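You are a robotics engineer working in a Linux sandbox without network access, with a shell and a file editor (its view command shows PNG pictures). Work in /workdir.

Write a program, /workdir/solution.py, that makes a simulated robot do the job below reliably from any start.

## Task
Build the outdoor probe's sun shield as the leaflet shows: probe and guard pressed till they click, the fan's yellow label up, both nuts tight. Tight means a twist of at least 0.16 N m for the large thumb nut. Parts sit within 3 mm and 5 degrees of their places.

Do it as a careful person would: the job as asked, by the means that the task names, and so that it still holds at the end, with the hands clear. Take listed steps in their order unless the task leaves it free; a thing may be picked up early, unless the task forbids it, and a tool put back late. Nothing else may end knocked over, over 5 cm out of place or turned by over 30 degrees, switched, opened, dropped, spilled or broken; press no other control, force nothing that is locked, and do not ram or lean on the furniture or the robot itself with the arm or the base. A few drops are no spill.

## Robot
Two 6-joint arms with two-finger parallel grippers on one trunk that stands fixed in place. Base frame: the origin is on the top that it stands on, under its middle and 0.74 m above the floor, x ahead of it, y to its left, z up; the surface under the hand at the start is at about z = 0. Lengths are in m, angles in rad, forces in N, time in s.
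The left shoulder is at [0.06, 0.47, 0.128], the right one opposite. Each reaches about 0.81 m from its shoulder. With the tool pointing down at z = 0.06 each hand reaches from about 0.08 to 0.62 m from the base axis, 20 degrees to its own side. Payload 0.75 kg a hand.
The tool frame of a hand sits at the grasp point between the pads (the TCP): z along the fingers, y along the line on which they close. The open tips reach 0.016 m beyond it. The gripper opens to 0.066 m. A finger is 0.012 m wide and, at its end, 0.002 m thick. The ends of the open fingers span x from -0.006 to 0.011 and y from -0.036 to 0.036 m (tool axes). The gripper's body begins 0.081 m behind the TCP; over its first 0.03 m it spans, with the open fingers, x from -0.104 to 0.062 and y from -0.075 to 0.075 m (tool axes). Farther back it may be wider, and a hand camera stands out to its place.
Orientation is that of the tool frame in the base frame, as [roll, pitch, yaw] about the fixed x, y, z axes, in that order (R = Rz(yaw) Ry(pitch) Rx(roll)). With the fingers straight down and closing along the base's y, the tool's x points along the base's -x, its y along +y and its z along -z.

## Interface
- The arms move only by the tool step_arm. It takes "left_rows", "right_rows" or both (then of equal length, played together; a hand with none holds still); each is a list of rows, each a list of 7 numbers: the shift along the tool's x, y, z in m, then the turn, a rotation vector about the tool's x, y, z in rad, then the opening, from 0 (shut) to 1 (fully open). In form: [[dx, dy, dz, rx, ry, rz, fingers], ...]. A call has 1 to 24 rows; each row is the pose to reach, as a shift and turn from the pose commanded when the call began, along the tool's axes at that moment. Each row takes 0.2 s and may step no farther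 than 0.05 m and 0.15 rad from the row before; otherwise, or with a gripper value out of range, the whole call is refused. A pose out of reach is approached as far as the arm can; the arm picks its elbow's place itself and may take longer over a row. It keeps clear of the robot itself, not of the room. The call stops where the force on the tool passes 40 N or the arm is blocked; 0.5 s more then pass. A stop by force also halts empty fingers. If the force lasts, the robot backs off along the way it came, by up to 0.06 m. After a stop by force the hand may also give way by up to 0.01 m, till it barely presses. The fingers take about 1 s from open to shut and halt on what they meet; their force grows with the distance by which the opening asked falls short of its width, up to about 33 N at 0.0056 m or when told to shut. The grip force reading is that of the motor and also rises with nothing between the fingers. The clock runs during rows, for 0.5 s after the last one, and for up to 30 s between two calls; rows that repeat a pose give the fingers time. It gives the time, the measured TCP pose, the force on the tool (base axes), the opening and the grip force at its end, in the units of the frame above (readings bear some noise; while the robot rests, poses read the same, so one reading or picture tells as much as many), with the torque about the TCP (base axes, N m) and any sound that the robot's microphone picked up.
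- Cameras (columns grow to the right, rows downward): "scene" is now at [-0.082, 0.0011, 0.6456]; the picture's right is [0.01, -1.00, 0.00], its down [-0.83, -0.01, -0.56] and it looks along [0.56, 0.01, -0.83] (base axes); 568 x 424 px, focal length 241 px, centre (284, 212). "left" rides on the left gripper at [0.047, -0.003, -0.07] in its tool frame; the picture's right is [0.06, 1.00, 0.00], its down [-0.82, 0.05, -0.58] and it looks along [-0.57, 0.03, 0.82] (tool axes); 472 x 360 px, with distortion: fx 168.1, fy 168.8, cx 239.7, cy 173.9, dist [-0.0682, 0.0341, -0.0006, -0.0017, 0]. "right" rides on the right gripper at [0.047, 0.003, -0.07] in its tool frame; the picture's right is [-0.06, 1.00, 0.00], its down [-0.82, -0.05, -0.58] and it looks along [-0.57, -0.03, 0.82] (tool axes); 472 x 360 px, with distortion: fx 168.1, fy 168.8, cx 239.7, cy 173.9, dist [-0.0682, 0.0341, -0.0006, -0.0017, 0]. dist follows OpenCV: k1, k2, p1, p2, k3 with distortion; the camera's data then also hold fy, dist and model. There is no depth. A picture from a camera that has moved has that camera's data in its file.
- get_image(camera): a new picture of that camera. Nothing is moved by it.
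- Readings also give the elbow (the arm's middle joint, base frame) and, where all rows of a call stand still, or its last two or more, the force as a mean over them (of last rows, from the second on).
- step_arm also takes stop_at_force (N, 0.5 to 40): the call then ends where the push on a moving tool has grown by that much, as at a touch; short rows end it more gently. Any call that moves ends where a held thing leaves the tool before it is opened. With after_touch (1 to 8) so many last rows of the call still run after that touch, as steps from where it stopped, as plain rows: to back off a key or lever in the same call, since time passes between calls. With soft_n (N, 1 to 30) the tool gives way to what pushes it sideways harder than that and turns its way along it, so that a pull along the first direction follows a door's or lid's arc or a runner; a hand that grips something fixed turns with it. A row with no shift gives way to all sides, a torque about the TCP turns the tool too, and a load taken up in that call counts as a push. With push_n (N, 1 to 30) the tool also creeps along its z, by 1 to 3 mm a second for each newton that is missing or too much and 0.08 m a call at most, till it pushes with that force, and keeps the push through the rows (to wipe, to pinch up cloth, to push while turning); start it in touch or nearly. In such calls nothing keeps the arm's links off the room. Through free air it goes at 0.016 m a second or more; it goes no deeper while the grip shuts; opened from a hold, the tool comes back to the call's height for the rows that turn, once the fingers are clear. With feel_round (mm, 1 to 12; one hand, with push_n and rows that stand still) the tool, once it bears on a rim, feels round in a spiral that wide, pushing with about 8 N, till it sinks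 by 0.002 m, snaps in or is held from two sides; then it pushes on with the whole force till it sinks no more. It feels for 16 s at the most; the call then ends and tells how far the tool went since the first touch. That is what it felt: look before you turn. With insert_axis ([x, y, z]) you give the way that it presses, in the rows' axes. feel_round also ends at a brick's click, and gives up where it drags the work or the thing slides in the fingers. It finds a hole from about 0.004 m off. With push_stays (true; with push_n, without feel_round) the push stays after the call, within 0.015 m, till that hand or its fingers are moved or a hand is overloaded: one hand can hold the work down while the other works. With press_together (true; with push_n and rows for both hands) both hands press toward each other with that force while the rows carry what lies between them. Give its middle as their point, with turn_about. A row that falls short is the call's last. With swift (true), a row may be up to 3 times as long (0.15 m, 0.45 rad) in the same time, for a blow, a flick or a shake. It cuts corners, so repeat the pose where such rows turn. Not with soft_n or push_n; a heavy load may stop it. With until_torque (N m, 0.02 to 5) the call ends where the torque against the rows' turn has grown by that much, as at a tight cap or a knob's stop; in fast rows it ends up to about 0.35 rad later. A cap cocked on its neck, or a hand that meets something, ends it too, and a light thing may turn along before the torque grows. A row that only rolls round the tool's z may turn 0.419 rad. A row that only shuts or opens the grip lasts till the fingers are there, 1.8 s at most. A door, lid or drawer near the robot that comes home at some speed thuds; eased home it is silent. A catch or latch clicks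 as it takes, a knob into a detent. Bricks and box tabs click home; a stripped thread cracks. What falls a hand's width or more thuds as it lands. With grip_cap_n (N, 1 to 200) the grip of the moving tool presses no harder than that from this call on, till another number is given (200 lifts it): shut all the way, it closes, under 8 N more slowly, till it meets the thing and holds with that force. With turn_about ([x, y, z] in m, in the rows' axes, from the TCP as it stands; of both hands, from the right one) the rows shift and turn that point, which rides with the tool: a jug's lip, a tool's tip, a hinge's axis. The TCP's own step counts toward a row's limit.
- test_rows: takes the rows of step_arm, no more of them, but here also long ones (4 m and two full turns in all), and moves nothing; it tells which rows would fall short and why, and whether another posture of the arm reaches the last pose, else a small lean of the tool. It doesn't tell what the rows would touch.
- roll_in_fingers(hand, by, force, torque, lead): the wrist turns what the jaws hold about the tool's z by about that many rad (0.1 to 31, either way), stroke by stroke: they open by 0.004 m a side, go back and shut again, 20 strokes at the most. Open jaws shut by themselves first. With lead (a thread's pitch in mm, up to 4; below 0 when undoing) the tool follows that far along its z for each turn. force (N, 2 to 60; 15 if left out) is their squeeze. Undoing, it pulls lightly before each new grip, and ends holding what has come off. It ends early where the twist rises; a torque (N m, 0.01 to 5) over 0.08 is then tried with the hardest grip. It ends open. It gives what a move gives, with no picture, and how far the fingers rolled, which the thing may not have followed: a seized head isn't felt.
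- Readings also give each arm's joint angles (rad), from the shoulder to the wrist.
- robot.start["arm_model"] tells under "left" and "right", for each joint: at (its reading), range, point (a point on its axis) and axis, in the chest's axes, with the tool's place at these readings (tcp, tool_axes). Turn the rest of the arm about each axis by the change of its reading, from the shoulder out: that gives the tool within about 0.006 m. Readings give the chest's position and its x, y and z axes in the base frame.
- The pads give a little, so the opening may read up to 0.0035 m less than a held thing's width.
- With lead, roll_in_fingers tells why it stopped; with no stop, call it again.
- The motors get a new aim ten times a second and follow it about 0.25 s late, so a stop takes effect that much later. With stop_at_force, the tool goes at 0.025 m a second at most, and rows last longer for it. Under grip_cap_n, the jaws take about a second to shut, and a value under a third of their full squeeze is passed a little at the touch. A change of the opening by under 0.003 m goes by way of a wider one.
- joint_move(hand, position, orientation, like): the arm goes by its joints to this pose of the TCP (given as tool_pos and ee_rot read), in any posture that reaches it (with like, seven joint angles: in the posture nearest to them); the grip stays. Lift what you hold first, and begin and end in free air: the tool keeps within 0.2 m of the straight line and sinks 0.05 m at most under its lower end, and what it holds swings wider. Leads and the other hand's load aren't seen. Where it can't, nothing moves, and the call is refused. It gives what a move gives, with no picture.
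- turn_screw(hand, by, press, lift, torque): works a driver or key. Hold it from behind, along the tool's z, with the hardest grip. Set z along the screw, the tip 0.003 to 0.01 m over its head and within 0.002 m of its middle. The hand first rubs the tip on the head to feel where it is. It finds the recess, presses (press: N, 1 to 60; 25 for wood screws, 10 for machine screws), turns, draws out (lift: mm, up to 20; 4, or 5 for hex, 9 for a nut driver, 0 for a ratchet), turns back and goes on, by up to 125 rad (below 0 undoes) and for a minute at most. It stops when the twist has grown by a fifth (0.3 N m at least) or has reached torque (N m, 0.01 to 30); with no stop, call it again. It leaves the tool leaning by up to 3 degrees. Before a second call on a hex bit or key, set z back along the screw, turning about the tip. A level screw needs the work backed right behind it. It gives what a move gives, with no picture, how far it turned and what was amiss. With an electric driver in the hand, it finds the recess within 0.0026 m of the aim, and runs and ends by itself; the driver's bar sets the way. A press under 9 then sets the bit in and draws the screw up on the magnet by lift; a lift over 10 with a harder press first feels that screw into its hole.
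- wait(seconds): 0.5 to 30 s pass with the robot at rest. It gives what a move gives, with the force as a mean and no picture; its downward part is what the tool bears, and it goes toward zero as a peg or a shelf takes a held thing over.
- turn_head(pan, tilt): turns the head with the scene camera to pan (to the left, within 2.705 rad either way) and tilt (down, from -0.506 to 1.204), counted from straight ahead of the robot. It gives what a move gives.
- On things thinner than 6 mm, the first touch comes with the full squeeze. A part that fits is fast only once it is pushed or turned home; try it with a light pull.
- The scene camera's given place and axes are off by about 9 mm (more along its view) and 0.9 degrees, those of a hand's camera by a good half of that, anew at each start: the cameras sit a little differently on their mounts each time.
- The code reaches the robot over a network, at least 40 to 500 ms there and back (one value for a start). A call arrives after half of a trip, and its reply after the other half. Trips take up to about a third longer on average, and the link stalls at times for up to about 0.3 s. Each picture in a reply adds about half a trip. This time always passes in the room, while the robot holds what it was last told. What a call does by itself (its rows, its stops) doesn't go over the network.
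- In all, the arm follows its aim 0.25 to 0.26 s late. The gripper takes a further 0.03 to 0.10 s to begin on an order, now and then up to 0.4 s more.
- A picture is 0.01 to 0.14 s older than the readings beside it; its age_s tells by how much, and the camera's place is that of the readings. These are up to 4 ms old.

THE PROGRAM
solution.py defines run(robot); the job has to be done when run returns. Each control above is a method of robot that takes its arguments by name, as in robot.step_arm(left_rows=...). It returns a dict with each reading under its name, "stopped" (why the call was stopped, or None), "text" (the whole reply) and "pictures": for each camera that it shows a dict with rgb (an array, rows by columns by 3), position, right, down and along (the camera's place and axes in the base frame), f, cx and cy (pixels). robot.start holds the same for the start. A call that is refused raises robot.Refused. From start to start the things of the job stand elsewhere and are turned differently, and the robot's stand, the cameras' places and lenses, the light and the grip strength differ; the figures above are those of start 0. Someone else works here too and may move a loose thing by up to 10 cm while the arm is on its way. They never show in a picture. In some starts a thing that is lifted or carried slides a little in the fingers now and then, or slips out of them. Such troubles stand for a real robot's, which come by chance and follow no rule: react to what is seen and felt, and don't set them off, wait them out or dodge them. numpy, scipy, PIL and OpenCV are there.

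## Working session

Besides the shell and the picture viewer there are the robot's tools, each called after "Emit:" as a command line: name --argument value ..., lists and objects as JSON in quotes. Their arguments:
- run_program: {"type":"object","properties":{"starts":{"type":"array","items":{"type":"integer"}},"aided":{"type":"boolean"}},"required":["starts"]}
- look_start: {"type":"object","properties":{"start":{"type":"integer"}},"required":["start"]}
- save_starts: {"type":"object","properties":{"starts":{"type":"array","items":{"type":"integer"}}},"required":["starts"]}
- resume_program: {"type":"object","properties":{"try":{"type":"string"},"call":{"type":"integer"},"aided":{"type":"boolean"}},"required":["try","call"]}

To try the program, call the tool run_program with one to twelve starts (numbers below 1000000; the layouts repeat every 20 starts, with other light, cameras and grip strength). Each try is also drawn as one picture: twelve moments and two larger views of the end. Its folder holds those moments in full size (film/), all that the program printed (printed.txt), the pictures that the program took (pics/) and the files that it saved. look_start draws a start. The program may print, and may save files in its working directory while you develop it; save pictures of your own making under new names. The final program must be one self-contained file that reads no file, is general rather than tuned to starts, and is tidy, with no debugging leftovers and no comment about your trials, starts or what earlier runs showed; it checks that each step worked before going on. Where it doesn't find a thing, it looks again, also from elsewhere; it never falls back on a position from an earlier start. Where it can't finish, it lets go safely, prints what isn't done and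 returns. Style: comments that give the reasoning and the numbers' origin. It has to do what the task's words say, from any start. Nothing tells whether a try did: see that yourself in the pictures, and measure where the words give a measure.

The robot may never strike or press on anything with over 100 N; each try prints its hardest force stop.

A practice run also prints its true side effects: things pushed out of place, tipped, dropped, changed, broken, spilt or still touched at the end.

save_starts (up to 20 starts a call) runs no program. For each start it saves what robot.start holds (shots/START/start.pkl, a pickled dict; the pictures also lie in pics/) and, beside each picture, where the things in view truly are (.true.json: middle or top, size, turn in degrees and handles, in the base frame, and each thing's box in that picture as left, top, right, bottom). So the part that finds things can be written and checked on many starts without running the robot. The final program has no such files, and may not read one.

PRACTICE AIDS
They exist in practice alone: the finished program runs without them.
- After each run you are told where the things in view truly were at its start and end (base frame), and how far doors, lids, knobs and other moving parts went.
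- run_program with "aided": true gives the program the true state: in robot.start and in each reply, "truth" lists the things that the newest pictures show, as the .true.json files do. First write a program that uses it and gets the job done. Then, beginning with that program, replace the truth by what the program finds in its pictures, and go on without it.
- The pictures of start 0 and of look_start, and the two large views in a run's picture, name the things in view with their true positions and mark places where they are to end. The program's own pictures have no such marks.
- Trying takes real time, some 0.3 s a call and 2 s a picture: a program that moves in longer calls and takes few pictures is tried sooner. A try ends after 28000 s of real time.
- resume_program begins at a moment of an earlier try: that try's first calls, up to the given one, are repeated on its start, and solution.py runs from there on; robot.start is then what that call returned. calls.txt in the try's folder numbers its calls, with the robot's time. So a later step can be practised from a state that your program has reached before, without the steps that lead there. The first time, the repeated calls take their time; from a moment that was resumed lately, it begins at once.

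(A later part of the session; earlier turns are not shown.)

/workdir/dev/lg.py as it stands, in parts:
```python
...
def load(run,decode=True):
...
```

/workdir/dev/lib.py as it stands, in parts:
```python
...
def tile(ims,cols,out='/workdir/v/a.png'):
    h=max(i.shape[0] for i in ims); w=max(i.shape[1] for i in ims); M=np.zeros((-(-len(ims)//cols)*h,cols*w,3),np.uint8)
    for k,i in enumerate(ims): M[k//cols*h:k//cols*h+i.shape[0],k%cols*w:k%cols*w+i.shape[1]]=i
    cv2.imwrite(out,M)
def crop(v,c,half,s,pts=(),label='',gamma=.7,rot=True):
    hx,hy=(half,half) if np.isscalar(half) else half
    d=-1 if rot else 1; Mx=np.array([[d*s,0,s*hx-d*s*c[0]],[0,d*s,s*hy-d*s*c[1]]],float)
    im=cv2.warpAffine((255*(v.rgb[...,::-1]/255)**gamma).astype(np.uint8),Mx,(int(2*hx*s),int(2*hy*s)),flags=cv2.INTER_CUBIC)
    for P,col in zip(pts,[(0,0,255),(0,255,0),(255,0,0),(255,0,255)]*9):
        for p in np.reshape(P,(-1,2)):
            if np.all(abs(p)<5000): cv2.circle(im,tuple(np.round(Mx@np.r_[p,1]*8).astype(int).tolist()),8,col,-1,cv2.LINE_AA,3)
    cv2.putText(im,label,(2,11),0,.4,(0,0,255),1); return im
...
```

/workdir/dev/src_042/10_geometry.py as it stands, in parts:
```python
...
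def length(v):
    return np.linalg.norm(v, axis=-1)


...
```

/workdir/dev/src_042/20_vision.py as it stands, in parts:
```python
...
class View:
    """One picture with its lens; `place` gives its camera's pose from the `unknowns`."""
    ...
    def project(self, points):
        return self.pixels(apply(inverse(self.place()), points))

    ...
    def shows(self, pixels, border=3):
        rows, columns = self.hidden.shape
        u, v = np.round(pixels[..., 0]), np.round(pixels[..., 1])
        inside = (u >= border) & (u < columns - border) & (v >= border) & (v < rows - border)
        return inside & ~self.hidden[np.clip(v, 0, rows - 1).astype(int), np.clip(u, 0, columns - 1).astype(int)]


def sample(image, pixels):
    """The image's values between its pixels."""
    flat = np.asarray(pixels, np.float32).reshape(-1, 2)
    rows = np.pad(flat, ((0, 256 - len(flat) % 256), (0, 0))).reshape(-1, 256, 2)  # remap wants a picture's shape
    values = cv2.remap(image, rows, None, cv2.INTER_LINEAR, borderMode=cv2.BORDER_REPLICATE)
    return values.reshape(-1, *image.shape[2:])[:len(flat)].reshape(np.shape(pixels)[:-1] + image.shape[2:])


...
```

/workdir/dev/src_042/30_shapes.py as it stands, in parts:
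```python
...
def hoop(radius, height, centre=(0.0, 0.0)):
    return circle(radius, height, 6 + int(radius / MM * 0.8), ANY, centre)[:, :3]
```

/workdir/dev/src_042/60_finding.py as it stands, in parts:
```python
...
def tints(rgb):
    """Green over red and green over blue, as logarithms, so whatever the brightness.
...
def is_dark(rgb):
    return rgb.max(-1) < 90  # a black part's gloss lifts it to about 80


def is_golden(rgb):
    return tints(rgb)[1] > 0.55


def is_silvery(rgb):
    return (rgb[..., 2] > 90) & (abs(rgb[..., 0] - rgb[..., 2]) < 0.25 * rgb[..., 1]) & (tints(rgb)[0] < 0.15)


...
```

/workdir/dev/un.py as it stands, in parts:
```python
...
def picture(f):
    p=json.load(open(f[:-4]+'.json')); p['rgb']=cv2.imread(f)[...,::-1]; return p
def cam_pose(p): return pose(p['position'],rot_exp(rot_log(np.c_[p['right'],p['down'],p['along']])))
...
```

Emit:
run_program --starts '[332,335,320,321,322,323,324,325,326,327]'

```text
start 332: the program ran to its end; ended at 1933 s after 868 calls; force stops 0; side effects: none; picture: runs/042_start332/film.png
truly, at the start (base frame, m): shield foot middle [0.381, 0.134, 0.073], turned -91.0 degrees; louvre ring middle [0.274, 0.455, 0.012], turned -93.0 degrees; short spacer middle [0.363, -0.202, 0.013], turned 33.0 degrees; short spacer middle [0.279, 0.065, 0.008], turned 121.0 degrees; louvre ring middle [0.267, 0.315, 0.012], turned -93.0 degrees; short spacer middle [0.622, -0.154, 0.008], turned 87.0 degrees; short spacer middle [0.14, -0.29, 0.008], turned 52.0 degrees; louvre ring middle [0.414, 0.448, 0.012], turned -93.0 degrees; short spacer middle [0.215, -0.002, 0.008], turned -119.0 degrees; short spacer middle [0.132, 0.103, 0.008], turned -26.0 degrees; fan deck middle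 [0.407, 0.308, 0.017], turned -93.0 degrees; small fan middle [0.407, -0.249, 0.015], turned -43.0 degrees; shield roof middle [0.444, -0.098, 0.019], turned -102.0 degrees; long spacer middle [0.435, 0.006, 0.019], turned -79.0 degrees; long spacer middle [0.537, -0.142, 0.019], turned 114.0 degrees; long probe middle [0.478, 0.081, 0.022], turned 59.0 degrees
truly, at the end (base frame, m): shield foot middle [0.378, 0.136, 0.073], turned -96.0 degrees; louvre ring middle [0.378, 0.135, 0.032], turned 85.0 degrees; louvre ring middle [0.377, 0.136, 0.05], turned -95.0 degrees; louvre ring middle [0.377, 0.136, 0.069], turned 84.0 degrees; fan deck middle [0.378, 0.136, 0.092], turned -96.0 degrees; shield roof middle [0.377, 0.136, 0.135], turned -96.0 degrees; large thumb nut middle [0.381, 0.174, 0.141], turned 104.0 degrees; large thumb nut middle [0.374, 0.098, 0.141], turned 0.0 degrees; green t-shirt middle [0.307, -0.488, 0.039], its own corners (two of the hem, then the upper outer ends) [[0.388, -0.493, 0.006], [0.312, -0.511, 0.005], [0.291, -0.39, 0.005], [0.368, -0.561, 0.007]], the middle of its top edge [0.215, -0.435, 0.006], 17% lying open; washing basket middle [0.422, -0.478, 0.043], turned -90.0 degrees; green parts board middle [0.341, 0.381, 0.005], turned -93.0 degrees; orange t-shirt middle [0.514, -0.459, 0.039], its own corners (two of the hem, then the upper outer ends) [[0.49, -0.399, 0.005], [0.537, -0.45, 0.005], [0.504, -0.567, 0.005], [0.475, -0.484, 0.005]], the middle of its top edge [0.493, -0.475, 0.081], 17% lying open; blue plug middle [0.319, 0.69, 0.006], turned 90.0 degrees; red plug middle [0.277, 0.702, 0.006], turned 90.0 degrees; green plug middle [0.193, 0.695, 0.006], turned 90.0 degrees; orange plug middle [0.235, 0.73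, 0.006], turned 90.0 degrees
Setback: the roof does not go on
A thumb nut has taken a twist of 0.32 N m.
Setback: the thumb nut is not as it was
A thumb nut has taken a twist of 0.29 N m.
A thumb nut has taken a twist of 0.38 N m.
The sun shield is built.

start 335: the program ran to its end; ended at 1574 s after 778 calls; force stops 0; side effects: none; picture: runs/042_start335/film.png
truly, at the start (base frame, m): shield foot middle [0.44, 0.108, 0.073], turned -106.0 degrees; louvre ring middle [0.301, 0.464, 0.012], turned -95.0 degrees; short spacer middle [0.365, -0.173, 0.013], turned -157.0 degrees; short spacer middle [0.306, -0.305, 0.008], turned -36.0 degrees; louvre ring middle [0.289, 0.325, 0.012], turned -95.0 degrees; short spacer middle [0.252, 0.025, 0.008], turned -108.0 degrees; short spacer middle [0.295, -0.076, 0.013], turned 120.0 degrees; louvre ring middle [0.44, 0.452, 0.012], turned -95.0 degrees; short spacer middle [0.113, -0.245, 0.008], turned 142.0 degrees; short spacer middle [0.568, -0.205, 0.008], turned 27.0 degrees; fan deck middle [0.428, 0.313, 0.017], turned -95.0 degrees; small fan middle [0.306, -0.22, 0.015], turned -10.0 degrees; shield roof middle [0.432, -0.083, 0.019], turned -90.0 degrees; long spacer middle [0.234, -0.211, 0.024], turned 11.0 degrees; long spacer middle [0.176, -0.142, 0.019], turned -39.0 degrees; long probe middle [0.117, 0.02, 0.022], turned -177.0 degrees
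truly, at the end (base frame, m): shield foot middle [0.434, 0.114, 0.073], turned -110.0 degrees; louvre ring middle [0.434, 0.113, 0.032], turned 71.0 degrees; louvre ring middle [0.434, 0.114, 0.05], turned 71.0 degrees; louvre ring middle [0.434, 0.114, 0.069], turned -110.0 degrees; fan deck middle [0.433, 0.114, 0.092], turned -110.0 degrees; shield roof middle [0.434, 0.113, 0.135], turned -110.0 degrees; large thumb nut middle [0.421, 0.078, 0.141], turned -170.0 degrees; large thumb nut middle [0.446, 0.149, 0.141], turned -123.0 degrees; green t-shirt middle [0.307, -0.488, 0.039], its own corners (two of the hem, then the upper outer ends) [[0.388, -0.492, 0.006], [0.312, -0.511, 0.005], [0.291, -0.39, 0.005], [0.368, -0.561, 0.007]], the middle of its top edge [0.215, -0.435, 0.006], 17% lying open; washing basket middle [0.422, -0.478, 0.043], turned -90.0 degrees; green parts board middle [0.365, 0.388, 0.005], turned -95.0 degrees; orange t-shirt middle [0.514, -0.459, 0.039], its own corners (two of the hem, then the upper outer ends) [[0.49, -0.399, 0.005], [0.537, -0.45, 0.005], [0.504, -0.566, 0.005], [0.476, -0.483, 0.005]], the middle of its top edge [0.493, -0.475, 0.081], 17% lying open; blue plug middle [0.319, 0.69, 0.006], turned 90.0 degrees; red plug middle [0.277, 0.702, 0.006], turned 90.0 degrees; green plug middle [0.193, 0.695, 0.006], turned 90.0 degrees; orange plug middle [0.235, 0.73, 0.006], turned 90.0 degrees
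A thumb nut has taken a twist of 0.30 N m.
A thumb nut has taken a twist of 0.30 N m.
A thumb nut has taken a twist of 0.30 N m.
The sun shield is built.

start 320: the program ran to its end; ended at 1532 s after 738 calls; force stops 0; side effects: none; picture: runs/042_start320/film.png
truly, at the start (base frame, m): shield foot middle [0.367, 0.107, 0.073], turned -90.0 degrees; louvre ring middle [0.269, 0.362, 0.012], turned 20.0 degrees; short spacer middle [0.4, -0.283, 0.013], turned 159.0 degrees; short spacer middle [0.276, -0.041, 0.013], turned -76.0 degrees; louvre ring middle [0.231, 0.134, 0.007], turned 90.0 degrees; short spacer middle [0.34, -0.149, 0.013], turned -76.0 degrees; short spacer middle [0.163, 0.02, 0.008], turned 165.0 degrees; louvre ring middle [0.409, 0.444, 0.012], turned -85.0 degrees; short spacer middle [0.422, 0.004, 0.008], turned -77.0 degrees; short spacer middle [0.458, -0.261, 0.013], turned -53.0 degrees; fan deck middle [0.421, 0.305, 0.017], turned -85.0 degrees; small fan middle [0.485, 0.096, 0.01], turned 47.0 degrees; shield roof middle [0.432, -0.083, 0.019], turned -90.0 degrees; long spacer middle [0.37, -0.304, 0.019], turned 140.0 degrees; long spacer middle [0.373, -0.187, 0.024], turned 149.0 degrees; long probe middle [0.178, -0.209, 0.022], turned -161.0 degrees
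truly, at the end (base frame, m): shield foot middle [0.362, 0.106, 0.073], turned -96.0 degrees; louvre ring middle [0.362, 0.105, 0.032], turned -96.0 degrees; louvre ring middle [0.363, 0.105, 0.069], turned 84.0 degrees; louvre ring middle [0.362, 0.106, 0.05], turned -96.0 degrees; fan deck middle [0.363, 0.106, 0.092], turned -96.0 degrees; shield roof middle [0.362, 0.105, 0.135], turned -96.0 degrees; large thumb nut middle [0.366, 0.144, 0.141], turned 85.0 degrees; large thumb nut middle [0.358, 0.068, 0.141], turned 152.0 degrees; green t-shirt middle [0.307, -0.488, 0.039], its own corners (two of the hem, then the upper outer ends) [[0.388, -0.492, 0.006], [0.312, -0.511, 0.005], [0.291, -0.39, 0.005], [0.368, -0.561, 0.007]], the middle of its top edge [0.215, -0.435, 0.006], 17% lying open; washing basket middle [0.422, -0.478, 0.043], turned -90.0 degrees; green parts board middle [0.345, 0.368, 0.005], turned -85.0 degrees; orange t-shirt middle [0.514, -0.459, 0.039], its own corners (two of the hem, then the upper outer ends) [[0.49, -0.399, 0.005], [0.537, -0.45, 0.005], [0.504, -0.566, 0.005], [0.476, -0.483, 0.005]], the middle of its top edge [0.493, -0.475, 0.081], 17% lying open; blue plug middle [0.319, 0.69, 0.006], turned 90.0 degrees; red plug middle [0.277, 0.702, 0.006], turned 90.0 degrees; green parts board middle [0.367, -0.149, 0.008], turned -90.0 degrees; sun shield leaflet middle [0.642, 0.173, 0.133], turned -89.0 degrees
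Setback: the louvre ring is not as it was
A thumb nut has taken a twist of 0.29 N m.
A thumb nut has taken a twist of 0.32 N m.
A thumb nut has taken a twist of 0.33 N m.
The sun shield is built.

start 321: the program ran to its end; ended at 2122 s after 873 calls; force stops 0; side effects: none; picture: runs/042_start321/film.png
truly, at the start (base frame, m): shield foot middle [0.395, 0.092, 0.073], turned -86.0 degrees; louvre ring middle [0.259, 0.424, 0.012], turned -79.0 degrees; short spacer middle [0.215, 0.129, 0.008], turned 70.0 degrees; short spacer middle [0.246, 0.05, 0.008], turned 151.0 degrees; louvre ring middle [0.285, 0.286, 0.012], turned -79.0 degrees; short spacer middle [0.415, -0.193, 0.013], turned -56.0 degrees; short spacer middle [0.519, -0.231, 0.008], turned -14.0 degrees; louvre ring middle [0.396, 0.45, 0.012], turned -79.0 degrees; short spacer middle [0.299, -0.266, 0.013], turned -88.0 degrees; short spacer middle [0.19, 0.093, 0.008], turned 36.0 degrees; fan deck middle [0.422, 0.313, 0.017], turned -79.0 degrees; small fan middle [0.114, -0.119, 0.01], turned -65.0 degrees; shield roof middle [0.423, -0.098, 0.019], turned -176.0 degrees; long spacer middle [0.1, -0.199, 0.019], turned -34.0 degrees; long spacer middle [0.563, -0.189, 0.019], turned -119.0 degrees; long probe middle [0.34, -0.012, 0.027], turned 118.0 degrees
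truly, at the end (base frame, m): shield foot middle [0.381, 0.082, 0.073], turned -101.0 degrees; louvre ring middle [0.381, 0.082, 0.032], turned 79.0 degrees; louvre ring middle [0.381, 0.082, 0.05], turned 79.0 degrees; louvre ring middle [0.381, 0.081, 0.069], turned -101.0 degrees; fan deck middle [0.381, 0.081, 0.092], turned -101.0 degrees; shield roof middle [0.382, 0.081, 0.135], turned -101.0 degrees; large thumb nut middle [0.388, 0.119, 0.141], turned 171.0 degrees; large thumb nut middle [0.374, 0.045, 0.141], turned 2.0 degrees; green t-shirt middle [0.307, -0.488, 0.039], its own corners (two of the hem, then the upper outer ends) [[0.388, -0.493, 0.006], [0.312, -0.511, 0.005], [0.291, -0.39, 0.005], [0.368, -0.561, 0.007]], the middle of its top edge [0.215, -0.435, 0.006], 17% lying open; washing basket middle [0.422, -0.478, 0.043], turned -90.0 degrees; green parts board middle [0.344, 0.369, 0.005], turned -80.0 degrees; orange t-shirt middle [0.514, -0.459, 0.039], its own corners (two of the hem, then the upper outer ends) [[0.49, -0.399, 0.005], [0.537, -0.45, 0.005], [0.504, -0.567, 0.005], [0.475, -0.484, 0.005]], the middle of its top edge [0.493, -0.475, 0.081], 17% lying open; blue plug middle [0.319, 0.69, 0.006], turned 90.0 degrees; red plug middle [0.277, 0.702, 0.006], turned 90.0 degrees; green plug middle [0.193, 0.695, 0.006], turned 90.0 degrees; orange plug middle [0.235, 0.73, 0.006], turned 90.0 degrees
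Setback: the probe is not as it was
Setback: the fan does not go on
Setback: the thumb nut has slipped out of the fingers
A thumb nut has taken a twist of 0.29 N m.
Setback: the thumb nut has slipped out of the fingers
A thumb nut has taken a twist of 0.30 N m.
A thumb nut has taken a twist of 0.37 N m.
The sun shield is built.

start 322: the program ran to its end; ended at 1535 s after 758 calls; force stops 0; side effects: none; picture: runs/042_start322/film.png
truly, at the start (base frame, m): shield foot middle [0.369, 0.101, 0.073], turned -90.0 degrees; louvre ring middle [0.287, 0.422, 0.012], turned -95.0 degrees; short spacer middle [0.652, -0.189, 0.008], turned -149.0 degrees; short spacer middle [0.219, 0.131, 0.008], turned -138.0 degrees; louvre ring middle [0.261, 0.274, 0.012], turned -172.0 degrees; short spacer middle [0.134, -0.235, 0.008], turned 150.0 degrees; short spacer middle [0.436, -0.245, 0.013], turned 24.0 degrees; louvre ring middle [0.426, 0.41, 0.012], turned -95.0 degrees; short spacer middle [0.252, 0.068, 0.008], turned 150.0 degrees; fan deck middle [0.413, 0.27, 0.017], turned -95.0 degrees; small fan middle [0.108, -0.167, 0.01], turned 88.0 degrees; shield roof middle [0.432, -0.083, 0.019], turned -90.0 degrees; long spacer middle [0.326, -0.078, 0.024], turned -10.0 degrees; long spacer middle [0.293, -0.169, 0.024], turned -150.0 degrees; sintered probe guard middle [0.166, -0.042, 0.013], turned -89.0 degrees; large thumb nut middle [0.271, 0.146, 0.007], turned 158.0 degrees
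truly, at the end (base frame, m): shield foot middle [0.371, 0.109, 0.073], turned -93.0 degrees; louvre ring middle [0.371, 0.109, 0.032], turned -93.0 degrees; louvre ring middle [0.37, 0.109, 0.05], turned 87.0 degrees; louvre ring middle [0.371, 0.109, 0.069], turned -92.0 degrees; fan deck middle [0.37, 0.109, 0.092], turned -93.0 degrees; shield roof middle [0.371, 0.11, 0.135], turned -93.0 degrees; large thumb nut middle [0.369, 0.071, 0.141], turned 50.0 degrees; large thumb nut middle [0.373, 0.147, 0.141], turned 155.0 degrees; green t-shirt middle [0.307, -0.488, 0.039], its own corners (two of the hem, then the upper outer ends) [[0.388, -0.493, 0.006], [0.312, -0.511, 0.005], [0.291, -0.39, 0.005], [0.368, -0.561, 0.007]], the middle of its top edge [0.215, -0.435, 0.006], 17% lying open; washing basket middle [0.422, -0.478, 0.043], turned -90.0 degrees; orange t-shirt middle [0.514, -0.459, 0.039], its own corners (two of the hem, then the upper outer ends) [[0.49, -0.399, 0.005], [0.537, -0.45, 0.005], [0.504, -0.567, 0.005], [0.475, -0.484, 0.005]], the middle of its top edge [0.493, -0.475, 0.081], 17% lying open; green parts board middle [0.349, 0.346, 0.005], turned -95.0 degrees; blue plug middle [0.319, 0.69, 0.006], turned 90.0 degrees; red plug middle [0.277, 0.702, 0.006], turned 90.0 degrees; green plug middle [0.193, 0.695, 0.006], turned 90.0 degrees; orange plug middle [0.235, 0.73, 0.006], turned 90.0 degrees
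A thumb nut has taken a twist of 0.30 N m.
A thumb nut has taken a twist of 0.29 N m.
A thumb nut has taken a twist of 0.31 N m.
The sun shield is built.

start 323: the program ran to its end; ended at 1755 s after 852 calls; force stops 0; side effects: none; picture: runs/042_start323/film.png
truly, at the start (base frame, m): shield foot middle [0.393, 0.071, 0.073], turned 172.0 degrees; louvre ring middle [0.284, 0.391, 0.012], turned -92.0 degrees; short spacer middle [0.232, -0.032, 0.008], turned -51.0 degrees; louvre ring middle [0.28, 0.251, 0.012], turned -92.0 degrees; short spacer middle [0.316, -0.353, 0.008], turned -110.0 degrees; short spacer middle [0.437, -0.244, 0.013], turned 164.0 degrees; louvre ring middle [0.423, 0.387, 0.012], turned -92.0 degrees; short spacer middle [0.256, 0.08, 0.008], turned -111.0 degrees; fan deck middle [0.419, 0.247, 0.017], turned -92.0 degrees; small fan middle [0.296, -0.277, 0.015], turned 121.0 degrees; shield roof middle [0.432, -0.133, 0.019], turned -90.0 degrees; long spacer middle [0.616, -0.315, 0.019], turned -77.0 degrees; long spacer middle [0.215, -0.336, 0.019], turned -78.0 degrees; sintered probe guard middle [0.293, -0.219, 0.018], turned -36.0 degrees; large thumb nut middle [0.32, -0.178, 0.012], turned -177.0 degrees; large thumb nut middle [0.482, -0.32, 0.012], turned -160.0 degrees
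truly, at the end (base frame, m): shield foot middle [0.39, 0.079, 0.073], turned 164.0 degrees; louvre ring middle [0.39, 0.078, 0.032], turned -16.0 degrees; louvre ring middle [0.39, 0.079, 0.05], turned -16.0 degrees; louvre ring middle [0.39, 0.078, 0.069], turned 164.0 degrees; fan deck middle [0.389, 0.078, 0.092], turned -16.0 degrees; shield roof middle [0.39, 0.079, 0.135], turned -16.0 degrees; large thumb nut middle [0.426, 0.068, 0.141], turned -161.0 degrees; large thumb nut middle [0.353, 0.089, 0.141], turned -47.0 degrees; green t-shirt middle [0.307, -0.538, 0.039], its own corners (two of the hem, then the upper outer ends) [[0.388, -0.543, 0.006], [0.312, -0.561, 0.005], [0.291, -0.44, 0.005], [0.368, -0.611, 0.007]], the middle of its top edge [0.215, -0.485, 0.006], 17% lying open; washing basket middle [0.422, -0.528, 0.043], turned -90.0 degrees; orange t-shirt middle [0.514, -0.509, 0.039], its own corners (two of the hem, then the upper outer ends) [[0.49, -0.449, 0.005], [0.537, -0.5, 0.005], [0.504, -0.617, 0.005], [0.475, -0.534, 0.005]], the middle of its top edge [0.493, -0.525, 0.081], 17% lying open; green parts board middle [0.352, 0.319, 0.005], turned -92.0 degrees; blue plug middle [0.319, 0.64, 0.006], turned 90.0 degrees; red plug middle [0.277, 0.652, 0.006], turned 90.0 degrees; green plug middle [0.193, 0.645, 0.006], turned 90.0 degrees; orange plug middle [0.235, 0.68, 0.006], turned 90.0 degrees
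Setback: the short spacer is not as it was
A thumb nut has taken a twist of 0.29 N m.
A thumb nut has taken a twist of 0.30 N m.
A thumb nut has taken a twist of 0.31 N m.
The sun shield is built.

start 324: the program ran to its end; ended at 1762 s after 787 calls; force stops 0; side effects: none; picture: runs/042_start324/film.png
truly, at the start (base frame, m): shield foot middle [0.362, 0.098, 0.073], turned 101.0 degrees; louvre ring middle [0.263, 0.447, 0.012], turned -85.0 degrees; short spacer middle [0.233, -0.282, 0.013], turned 61.0 degrees; short spacer middle [0.582, -0.188, 0.008], turned 164.0 degrees; louvre ring middle [0.275, 0.307, 0.012], turned -85.0 degrees; short spacer middle [0.266, -0.073, 0.013], turned 139.0 degrees; short spacer middle [0.155, -0.189, 0.008], turned -24.0 degrees; louvre ring middle [0.402, 0.459, 0.012], turned -85.0 degrees; short spacer middle [0.329, -0.272, 0.013], turned -159.0 degrees; short spacer middle [0.663, -0.206, 0.008], turned 135.0 degrees; fan deck middle [0.415, 0.32, 0.017], turned -85.0 degrees; small fan middle [0.219, 0.122, 0.01], turned 40.0 degrees; shield roof middle [0.432, -0.083, 0.019], turned -90.0 degrees; long spacer middle [0.272, -0.028, 0.024], turned 29.0 degrees; long spacer middle [0.269, -0.259, 0.024], turned 134.0 degrees; long probe middle [0.521, -0.148, 0.022], turned -22.0 degrees
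truly, at the end (base frame, m): shield foot middle [0.362, 0.099, 0.073], turned 101.0 degrees; louvre ring middle [0.362, 0.099, 0.032], turned -79.0 degrees; louvre ring middle [0.362, 0.1, 0.05], turned -80.0 degrees; louvre ring middle [0.362, 0.099, 0.069], turned -79.0 degrees; fan deck middle [0.362, 0.1, 0.092], turned -79.0 degrees; shield roof middle [0.363, 0.099, 0.135], turned -79.0 degrees; large thumb nut middle [0.369, 0.062, 0.141], turned 62.0 degrees; large thumb nut middle [0.355, 0.136, 0.141], turned -172.0 degrees; green t-shirt middle [0.308, -0.49, 0.039], its own corners (two of the hem, then the upper outer ends) [[0.389, -0.494, 0.006], [0.313, -0.513, 0.005], [0.291, -0.392, 0.005], [0.369, -0.563, 0.007]], the middle of its top edge [0.216, -0.438, 0.006], 17% lying open; washing basket middle [0.423, -0.479, 0.043], turned -90.0 degrees; green parts board middle [0.339, 0.383, 0.005], turned -85.0 degrees; orange t-shirt middle [0.515, -0.46, 0.039], its own corners (two of the hem, then the upper outer ends) [[0.49, -0.4, 0.005], [0.538, -0.451, 0.005], [0.505, -0.568, 0.005], [0.476, -0.485, 0.005]], the middle of its top edge [0.494, -0.476, 0.081], 17% lying open; blue plug middle [0.319, 0.69, 0.006], turned 90.0 degrees; red plug middle [0.277, 0.702, 0.006], turned 90.0 degrees; green plug middle [0.193, 0.695, 0.006], turned 90.0 degrees; green parts board middle [0.367, -0.147, 0.008], turned -90.0 degrees
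Setback: the fingers do not get hold of the short spacer
A thumb nut has taken a twist of 0.30 N m.
A thumb nut has taken a twist of 0.28 N m.
A thumb nut has taken a twist of 0.34 N m.
The sun shield is built.

start 325: the program ran to its end; ended at 1429 s after 720 calls; force stops 0; side effects: none; picture: runs/042_start325/film.png
truly, at the start (base frame, m): shield foot middle [0.378, 0.105, 0.073], turned -89.0 degrees; louvre ring middle [0.262, 0.444, 0.012], turned -83.0 degrees; short spacer middle [0.335, -0.021, 0.013], turned 175.0 degrees; louvre ring middle [0.28, 0.305, 0.012], turned -83.0 degrees; short spacer middle [0.196, -0.053, 0.008], turned 26.0 degrees; louvre ring middle [0.401, 0.461, 0.012], turned -83.0 degrees; short spacer middle [0.269, 0.193, 0.008], turned -50.0 degrees; short spacer middle [0.5, 0.026, 0.008], turned 2.0 degrees; fan deck middle [0.419, 0.322, 0.017], turned -83.0 degrees; small fan middle [0.42, -0.218, 0.015], turned -94.0 degrees; shield roof middle [0.432, -0.083, 0.019], turned -90.0 degrees; long spacer middle [0.47, 0.107, 0.019], turned 129.0 degrees; long spacer middle [0.281, -0.111, 0.024], turned 34.0 degrees; long probe middle [0.5, 0.072, 0.022], turned -5.0 degrees; sintered probe guard middle [0.24, -0.179, 0.018], turned -99.0 degrees; large thumb nut middle [0.341, -0.271, 0.012], turned -53.0 degrees
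truly, at the end (base frame, m): shield foot middle [0.373, 0.104, 0.073], turned -96.0 degrees; louvre ring middle [0.373, 0.104, 0.032], turned -96.0 degrees; louvre ring middle [0.373, 0.103, 0.05], turned -96.0 degrees; louvre ring middle [0.373, 0.104, 0.069], turned -95.0 degrees; fan deck middle [0.373, 0.104, 0.092], turned -95.0 degrees; shield roof middle [0.373, 0.104, 0.135], turned -96.0 degrees; large thumb nut middle [0.376, 0.142, 0.141], turned 98.0 degrees; large thumb nut middle [0.369, 0.066, 0.141], turned -42.0 degrees; green t-shirt middle [0.307, -0.488, 0.039], its own corners (two of the hem, then the upper outer ends) [[0.388, -0.492, 0.006], [0.312, -0.511, 0.005], [0.291, -0.39, 0.005], [0.368, -0.561, 0.007]], the middle of its top edge [0.215, -0.435, 0.006], 17% lying open; washing basket middle [0.422, -0.478, 0.043], turned -90.0 degrees; green parts board middle [0.34, 0.383, 0.005], turned -83.0 degrees; orange t-shirt middle [0.514, -0.459, 0.039], its own corners (two of the hem, then the upper outer ends) [[0.49, -0.399, 0.005], [0.537, -0.45, 0.005], [0.504, -0.566, 0.005], [0.476, -0.483, 0.005]], the middle of its top edge [0.493, -0.475, 0.081], 17% lying open; blue plug middle [0.319, 0.69, 0.006], turned 90.0 degrees; red plug middle [0.277, 0.702, 0.006], turned 90.0 degrees; green plug middle [0.193, 0.695, 0.006], turned 90.0 degrees; orange plug middle [0.235, 0.73, 0.006], turned 90.0 degrees
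A thumb nut has taken a twist of 0.33 N m.
A thumb nut has taken a twist of 0.32 N m.
A thumb nut has taken a twist of 0.39 N m.
The sun shield is built.

start 326: the program ran to its end; ended at 1512 s after 724 calls; force stops 0; side effects: none; picture: runs/042_start326/film.png
truly, at the start (base frame, m): shield foot middle [0.253, 0.107, 0.073], turned -7.0 degrees; louvre ring middle [0.302, 0.432, 0.012], turned -90.0 degrees; short spacer middle [0.547, -0.165, 0.008], turned -69.0 degrees; louvre ring middle [0.302, 0.292, 0.012], turned -90.0 degrees; short spacer middle [0.253, -0.03, 0.013], turned 143.0 degrees; short spacer middle [0.27, -0.194, 0.013], turned 58.0 degrees; louvre ring middle [0.442, 0.431, 0.012], turned -90.0 degrees; short spacer middle [0.43, 0.007, 0.008], turned 172.0 degrees; short spacer middle [0.167, -0.281, 0.008], turned -166.0 degrees; fan deck middle [0.442, 0.291, 0.017], turned -90.0 degrees; small fan middle [0.343, -0.218, 0.015], turned 18.0 degrees; shield roof middle [0.432, -0.083, 0.019], turned -90.0 degrees; long spacer middle [0.45, 0.045, 0.019], turned -3.0 degrees; long spacer middle [0.385, -0.279, 0.024], turned -93.0 degrees; long probe middle [0.233, -0.146, 0.027], turned -96.0 degrees; sintered probe guard middle [0.102, -0.086, 0.013], turned -55.0 degrees
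truly, at the end (base frame, m): shield foot middle [0.257, 0.113, 0.073], turned -6.0 degrees; louvre ring middle [0.257, 0.113, 0.032], turned -6.0 degrees; louvre ring middle [0.257, 0.113, 0.05], turned -6.0 degrees; louvre ring middle [0.257, 0.114, 0.069], turned -6.0 degrees; fan deck middle [0.257, 0.113, 0.092], turned -7.0 degrees; shield roof middle [0.257, 0.113, 0.135], turned 174.0 degrees; large thumb nut middle [0.295, 0.109, 0.141], turned -143.0 degrees; large thumb nut middle [0.219, 0.117, 0.141], turned -28.0 degrees; green t-shirt middle [0.307, -0.488, 0.039], its own corners (two of the hem, then the upper outer ends) [[0.388, -0.492, 0.006], [0.312, -0.511, 0.005], [0.291, -0.39, 0.005], [0.368, -0.561, 0.007]], the middle of its top edge [0.215, -0.435, 0.006], 17% lying open; washing basket middle [0.422, -0.478, 0.043], turned -90.0 degrees; green parts board middle [0.372, 0.362, 0.005], turned -90.0 degrees; orange t-shirt middle [0.514, -0.459, 0.039], its own corners (two of the hem, then the upper outer ends) [[0.49, -0.399, 0.005], [0.537, -0.45, 0.005], [0.504, -0.566, 0.005], [0.476, -0.483, 0.005]], the middle of its top edge [0.493, -0.475, 0.081], 17% lying open; blue plug middle [0.319, 0.69, 0.006], turned 90.0 degrees; red plug middle [0.277, 0.702, 0.006], turned 90.0 degrees; green plug middle [0.193, 0.695, 0.006], turned 90.0 degrees; orange plug middle [0.235, 0.73, 0.006], turned 90.0 degrees
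A thumb nut has taken a twist of 0.33 N m.
A thumb nut has taken a twist of 0.30 N m.
A thumb nut has taken a twist of 0.35 N m.
The sun shield is built.

start 327: the program ran to its end; ended at 1516 s after 741 calls; force stops 0; side effects: none; picture: runs/042_start327/film.png
truly, at the start (base frame, m): shield foot middle [0.366, 0.106, 0.073], turned 84.0 degrees; louvre ring middle [0.29, 0.445, 0.012], turned -99.0 degrees; short spacer middle [0.345, -0.213, 0.013], turned 172.0 degrees; short spacer middle [0.189, -0.244, 0.008], turned 135.0 degrees; louvre ring middle [0.267, 0.306, 0.012], turned -99.0 degrees; short spacer middle [0.347, -0.164, 0.013], turned 107.0 degrees; short spacer middle [0.424, -0.221, 0.013], turned 74.0 degrees; louvre ring middle [0.428, 0.422, 0.012], turned -99.0 degrees; short spacer middle [0.159, 0.062, 0.008], turned -11.0 degrees; short spacer middle [0.192, -0.065, 0.008], turned 94.0 degrees; fan deck middle [0.405, 0.284, 0.017], turned -99.0 degrees; small fan middle [0.597, -0.163, 0.01], turned -129.0 degrees; shield roof middle [0.432, -0.083, 0.019], turned -90.0 degrees; long spacer middle [0.326, -0.058, 0.024], turned -55.0 degrees; long spacer middle [0.587, -0.241, 0.019], turned -156.0 degrees; long probe middle [0.493, 0.123, 0.022], turned -34.0 degrees
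truly, at the end (base frame, m): shield foot middle [0.358, 0.104, 0.073], turned 76.0 degrees; louvre ring middle [0.358, 0.104, 0.032], turned 76.0 degrees; louvre ring middle [0.358, 0.104, 0.05], turned -104.0 degrees; louvre ring middle [0.358, 0.104, 0.069], turned 76.0 degrees; fan deck middle [0.358, 0.104, 0.092], turned -104.0 degrees; shield roof middle [0.358, 0.104, 0.135], turned -104.0 degrees; large thumb nut middle [0.367, 0.141, 0.141], turned -59.0 degrees; large thumb nut middle [0.349, 0.067, 0.141], turned 106.0 degrees; green t-shirt middle [0.307, -0.488, 0.039], its own corners (two of the hem, then the upper outer ends) [[0.388, -0.493, 0.006], [0.312, -0.511, 0.005], [0.291, -0.39, 0.005], [0.368, -0.561, 0.007]], the middle of its top edge [0.215, -0.435, 0.006], 17% lying open; washing basket middle [0.422, -0.478, 0.043], turned -90.0 degrees; green parts board middle [0.347, 0.364, 0.005], turned -99.0 degrees; orange t-shirt middle [0.514, -0.459, 0.039], its own corners (two of the hem, then the upper outer ends) [[0.49, -0.399, 0.005], [0.537, -0.45, 0.005], [0.504, -0.567, 0.005], [0.475, -0.484, 0.005]], the middle of its top edge [0.493, -0.475, 0.081], 17% lying open; blue plug middle [0.319, 0.69, 0.006], turned 90.0 degrees; red plug middle [0.277, 0.702, 0.006], turned 90.0 degrees; green plug middle [0.193, 0.695, 0.006], turned 90.0 degrees; orange plug middle [0.235, 0.73, 0.006], turned 90.0 degrees
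A thumb nut has taken a twist of 0.28 N m.
A thumb nut has taken a twist of 0.33 N m.
A thumb nut has taken a twist of 0.31 N m.
The sun shield is built.
```

```bash
cd /workdir; cmp solution.py dev/solution_042.py && echo same; head -c 600 runs/042_start321/calls.txt; echo; grep -ci click runs/042_*/calls.txt; ls runs/042_start321/film; sed -n 1,200p src/90*.py | head -130
```

```text
same
1 0.9 s joint_move
2 4.9 s step_arm
3 6.0 s joint_move
4 11.0 s step_arm
5 12.6 s turn_head
6 13.0 s get_image
7 17.1 s step_arm
8 17.6 s get_image
9 22.3 s step_arm
10 22.7 s get_image
11 25.9 s step_arm
12 26.3 s get_image
13 29.7 s step_arm
14 30.1 s get_image
15 33.7 s step_arm
16 34.1 s get_image
17 38.1 s step_arm
18 38.5 s get_image
19 41.9 s step_arm
20 42.3 s get_image
21 44.5 s step_arm
22 44.9 s get_image
23 48.7 s step_arm
24 49.2 s get_image
25 53.2 s step_arm
26 53.6 s get_image
27 59.6 s step_arm
28 62.2 s step_arm
29 67.3 s step_arm
30 67.8 s get_image
31 71.3 s step_arm
32 71.
runs/042_start320/calls.txt:0
runs/042_start321/calls.txt:0
runs/042_start322/calls.txt:0
runs/042_start323/calls.txt:0
runs/042_start324/calls.txt:0
runs/042_start325/calls.txt:0
runs/042_start326/calls.txt:0
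runs/042_start327/calls.txt:0
runs/042_start332/calls.txt:0
runs/042_start335/calls.txt:0
00_0s.png
01_53s.png
02_114s.png
03_204s.png
04_324s.png
05_507s.png
06_781s.png
07_1024s.png
08_1268s.png
09_1452s.png
10_1760s.png
11_2122s.png


# ----------------------------------------------------------------------------
# The job
# ----------------------------------------------------------------------------

# The leaflet's order: what goes on, and on which rod.
STEPS = ([(PROBE, 0), (GUARD, 0)] + 3 * [(RING, 0), (SHORT, 0), (SHORT, 1)]
         + [(DECK, 0), (FAN, 0), (LONG, 0), (LONG, 1), (ROOF, 0), (NUT, 0), (NUT, 1)])
ATTEMPTS = 14  # at any one step


class Job(Tightener):
    def __init__(self, robot):
        super().__init__(robot)
        self.tight = []  # the nuts, as often as each was pulled tight
        self.faults = ["the shield is not looked over"]

    def nut_to_tighten(self):
        """Each nut is tightened as it goes on; the second may draw the roof from under the first."""
        nuts = [part for part in self.room.stack.fitted if part.kind is NUT]
        return next(iter((nuts + nuts[:-1])[len(self.tight):]), None)

    def next_step(self):
        fitted, nut = self.room.stack.fitted, self.nut_to_tighten()
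        if self.open_table is None:
            self.make_out(*self.look_round(), [kind for kind, _ in STEPS])
        elif nut:
            self.tighten(nut)
            self.tight.append(nut)
        elif len(fitted) < len(STEPS):
            self.fit_part(*STEPS[len(fitted)])
        else:
            self.look_over()

    def look_over(self):
        """The roof and the nuts lie at their heights only if all below them is in its place too."""
        views = [self.look_at_stack(aside) for aside in (0.0, 0.5, -0.5)]
        self.faults = [f"the {part.kind.name} is not seen in its place" for part in self.room.stack.fitted[-3:]
                       if not any(self.sits_well(view, part) for view in views)]
        self.faults += ["the guard has not stayed clicked home"] * (not self.latched(GUARD))

    def clear_hands(self):
        for arm in self.arms:
            self.park(arm)

    def persist(self, action, attempts):
        """Gives whether the action worked in the end; after a setback it begins anew with empty hands."""
        for _ in range(attempts):
            try:
                self.free_hands()
                action()
                return True
            except (Setback, self.robot.Refused) as setback:
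                print("Setback:", setback)
        return False

    def left_to_do(self):
        parts = [f"the {kind.name} is not on" for kind, _ in STEPS[len(self.room.stack.fitted):]]
        return parts + ["the nuts are not both tight"] * (len(self.tight) < 3) or self.faults


def run(robot):
    job = Job(robot)
    for _ in range(2 * len(STEPS)):
        if not (job.left_to_do() and job.persist(job.next_step, ATTEMPTS)):
            break
    job.persist(job.clear_hands, 4)
    print("Not done: " + ", ".join(job.left_to_do()) if job.left_to_do() else "The sun shield is built.")
```

View /workdir/runs/042_start321/film.png

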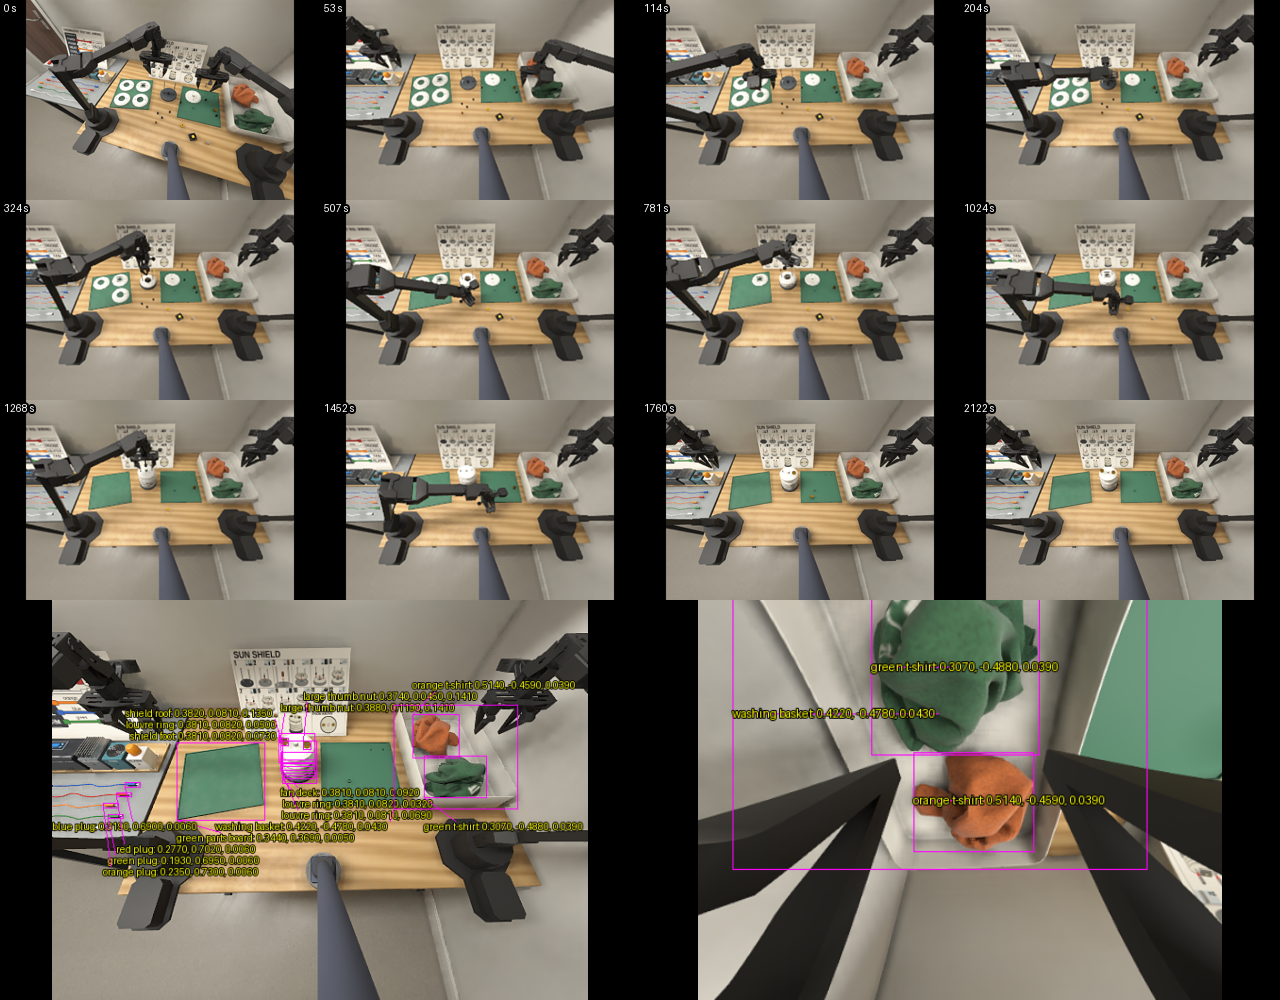

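```bash
cd /workdir; cat > /tmp/k.py <<'E'
exec(open('dev/un.py').read())
END={332:(.378,.136),335:(.434,.114),320:(.362,.106),321:(.381,.082),322:(.371,.109),323:(.39,.079),324:(.362,.099),325:(.373,.104),326:(.257,.113),327:(.358,.104)}
fans,guards=[],[]
for s,xy in END.items():
    fan=guard=None
    for f in sorted(glob.glob('runs/042_start%d/pics/*_left.png'%s),key=lambda f:int(os.path.basename(f).split('_')[0])):
        p=json.load(open(f[:-4]+'.json'))
        if length(np.array(p['position'][:2])-xy)>0.13 or p['position'][2]<0.2: continue
        p=picture(f); P=cam_pose(p); v=View(p,lambda:P,[]); n=os.path.basename(f)[:3]
        at=lambda r,z: sample(v.rgb,v.project(hoop(r,z,np.array(xy))))
        white=(at(.05,.085).min(-1)>110).mean()
        c=v.project(np.r_[xy,.09])
        if not v.shows(c,30) or white<.6: continue
        disc=np.vstack([at(r,.1) for r in np.arange(.002,.024,.002)]); dark=is_dark(disc).mean(); yellow=(is_golden(disc)&(tints(disc)[0]>-.3)&(disc[:,0]>130)).mean()
        if dark>.2 and yellow>.08: fan=crop(v,c,75,2.4,label='%d #%s'%(s,n),gamma=.8)
    fans.append(fan if fan is not None else np.zeros((9,9,3),np.uint8))
    for f in sorted(glob.glob('runs/042_start%d/pics/*_left.png'%s),key=lambda f:int(os.path.basename(f).split('_')[0])):
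        p=json.load(open(f[:-4]+'.json'))
        if length(np.array(p['position'][:2])-xy)>0.10 or p['position'][2]<0.2: continue
        p=picture(f); P=cam_pose(p); v=View(p,lambda:P,[]); n=os.path.basename(f)[:3]
        at=lambda r,z: sample(v.rgb,v.project(hoop(r,z,np.array(xy))))
        w=lambda c:((c.min(-1)>120)&is_silvery(c)).mean()
        if w(at(.045,.035))>.7 and w(at(.095,.035))<.3: guard=crop(v,v.project(np.r_[xy,.04]),56,3.2,label='%d #%s'%(s,n),gamma=.8); break
    guards.append(guard if guard is not None else np.zeros((9,9,3),np.uint8))
tile(guards+fans,5)
E
OMP_NUM_THREADS=1 timeout 150 python /tmp/k.py
```

```text
(no output)
```

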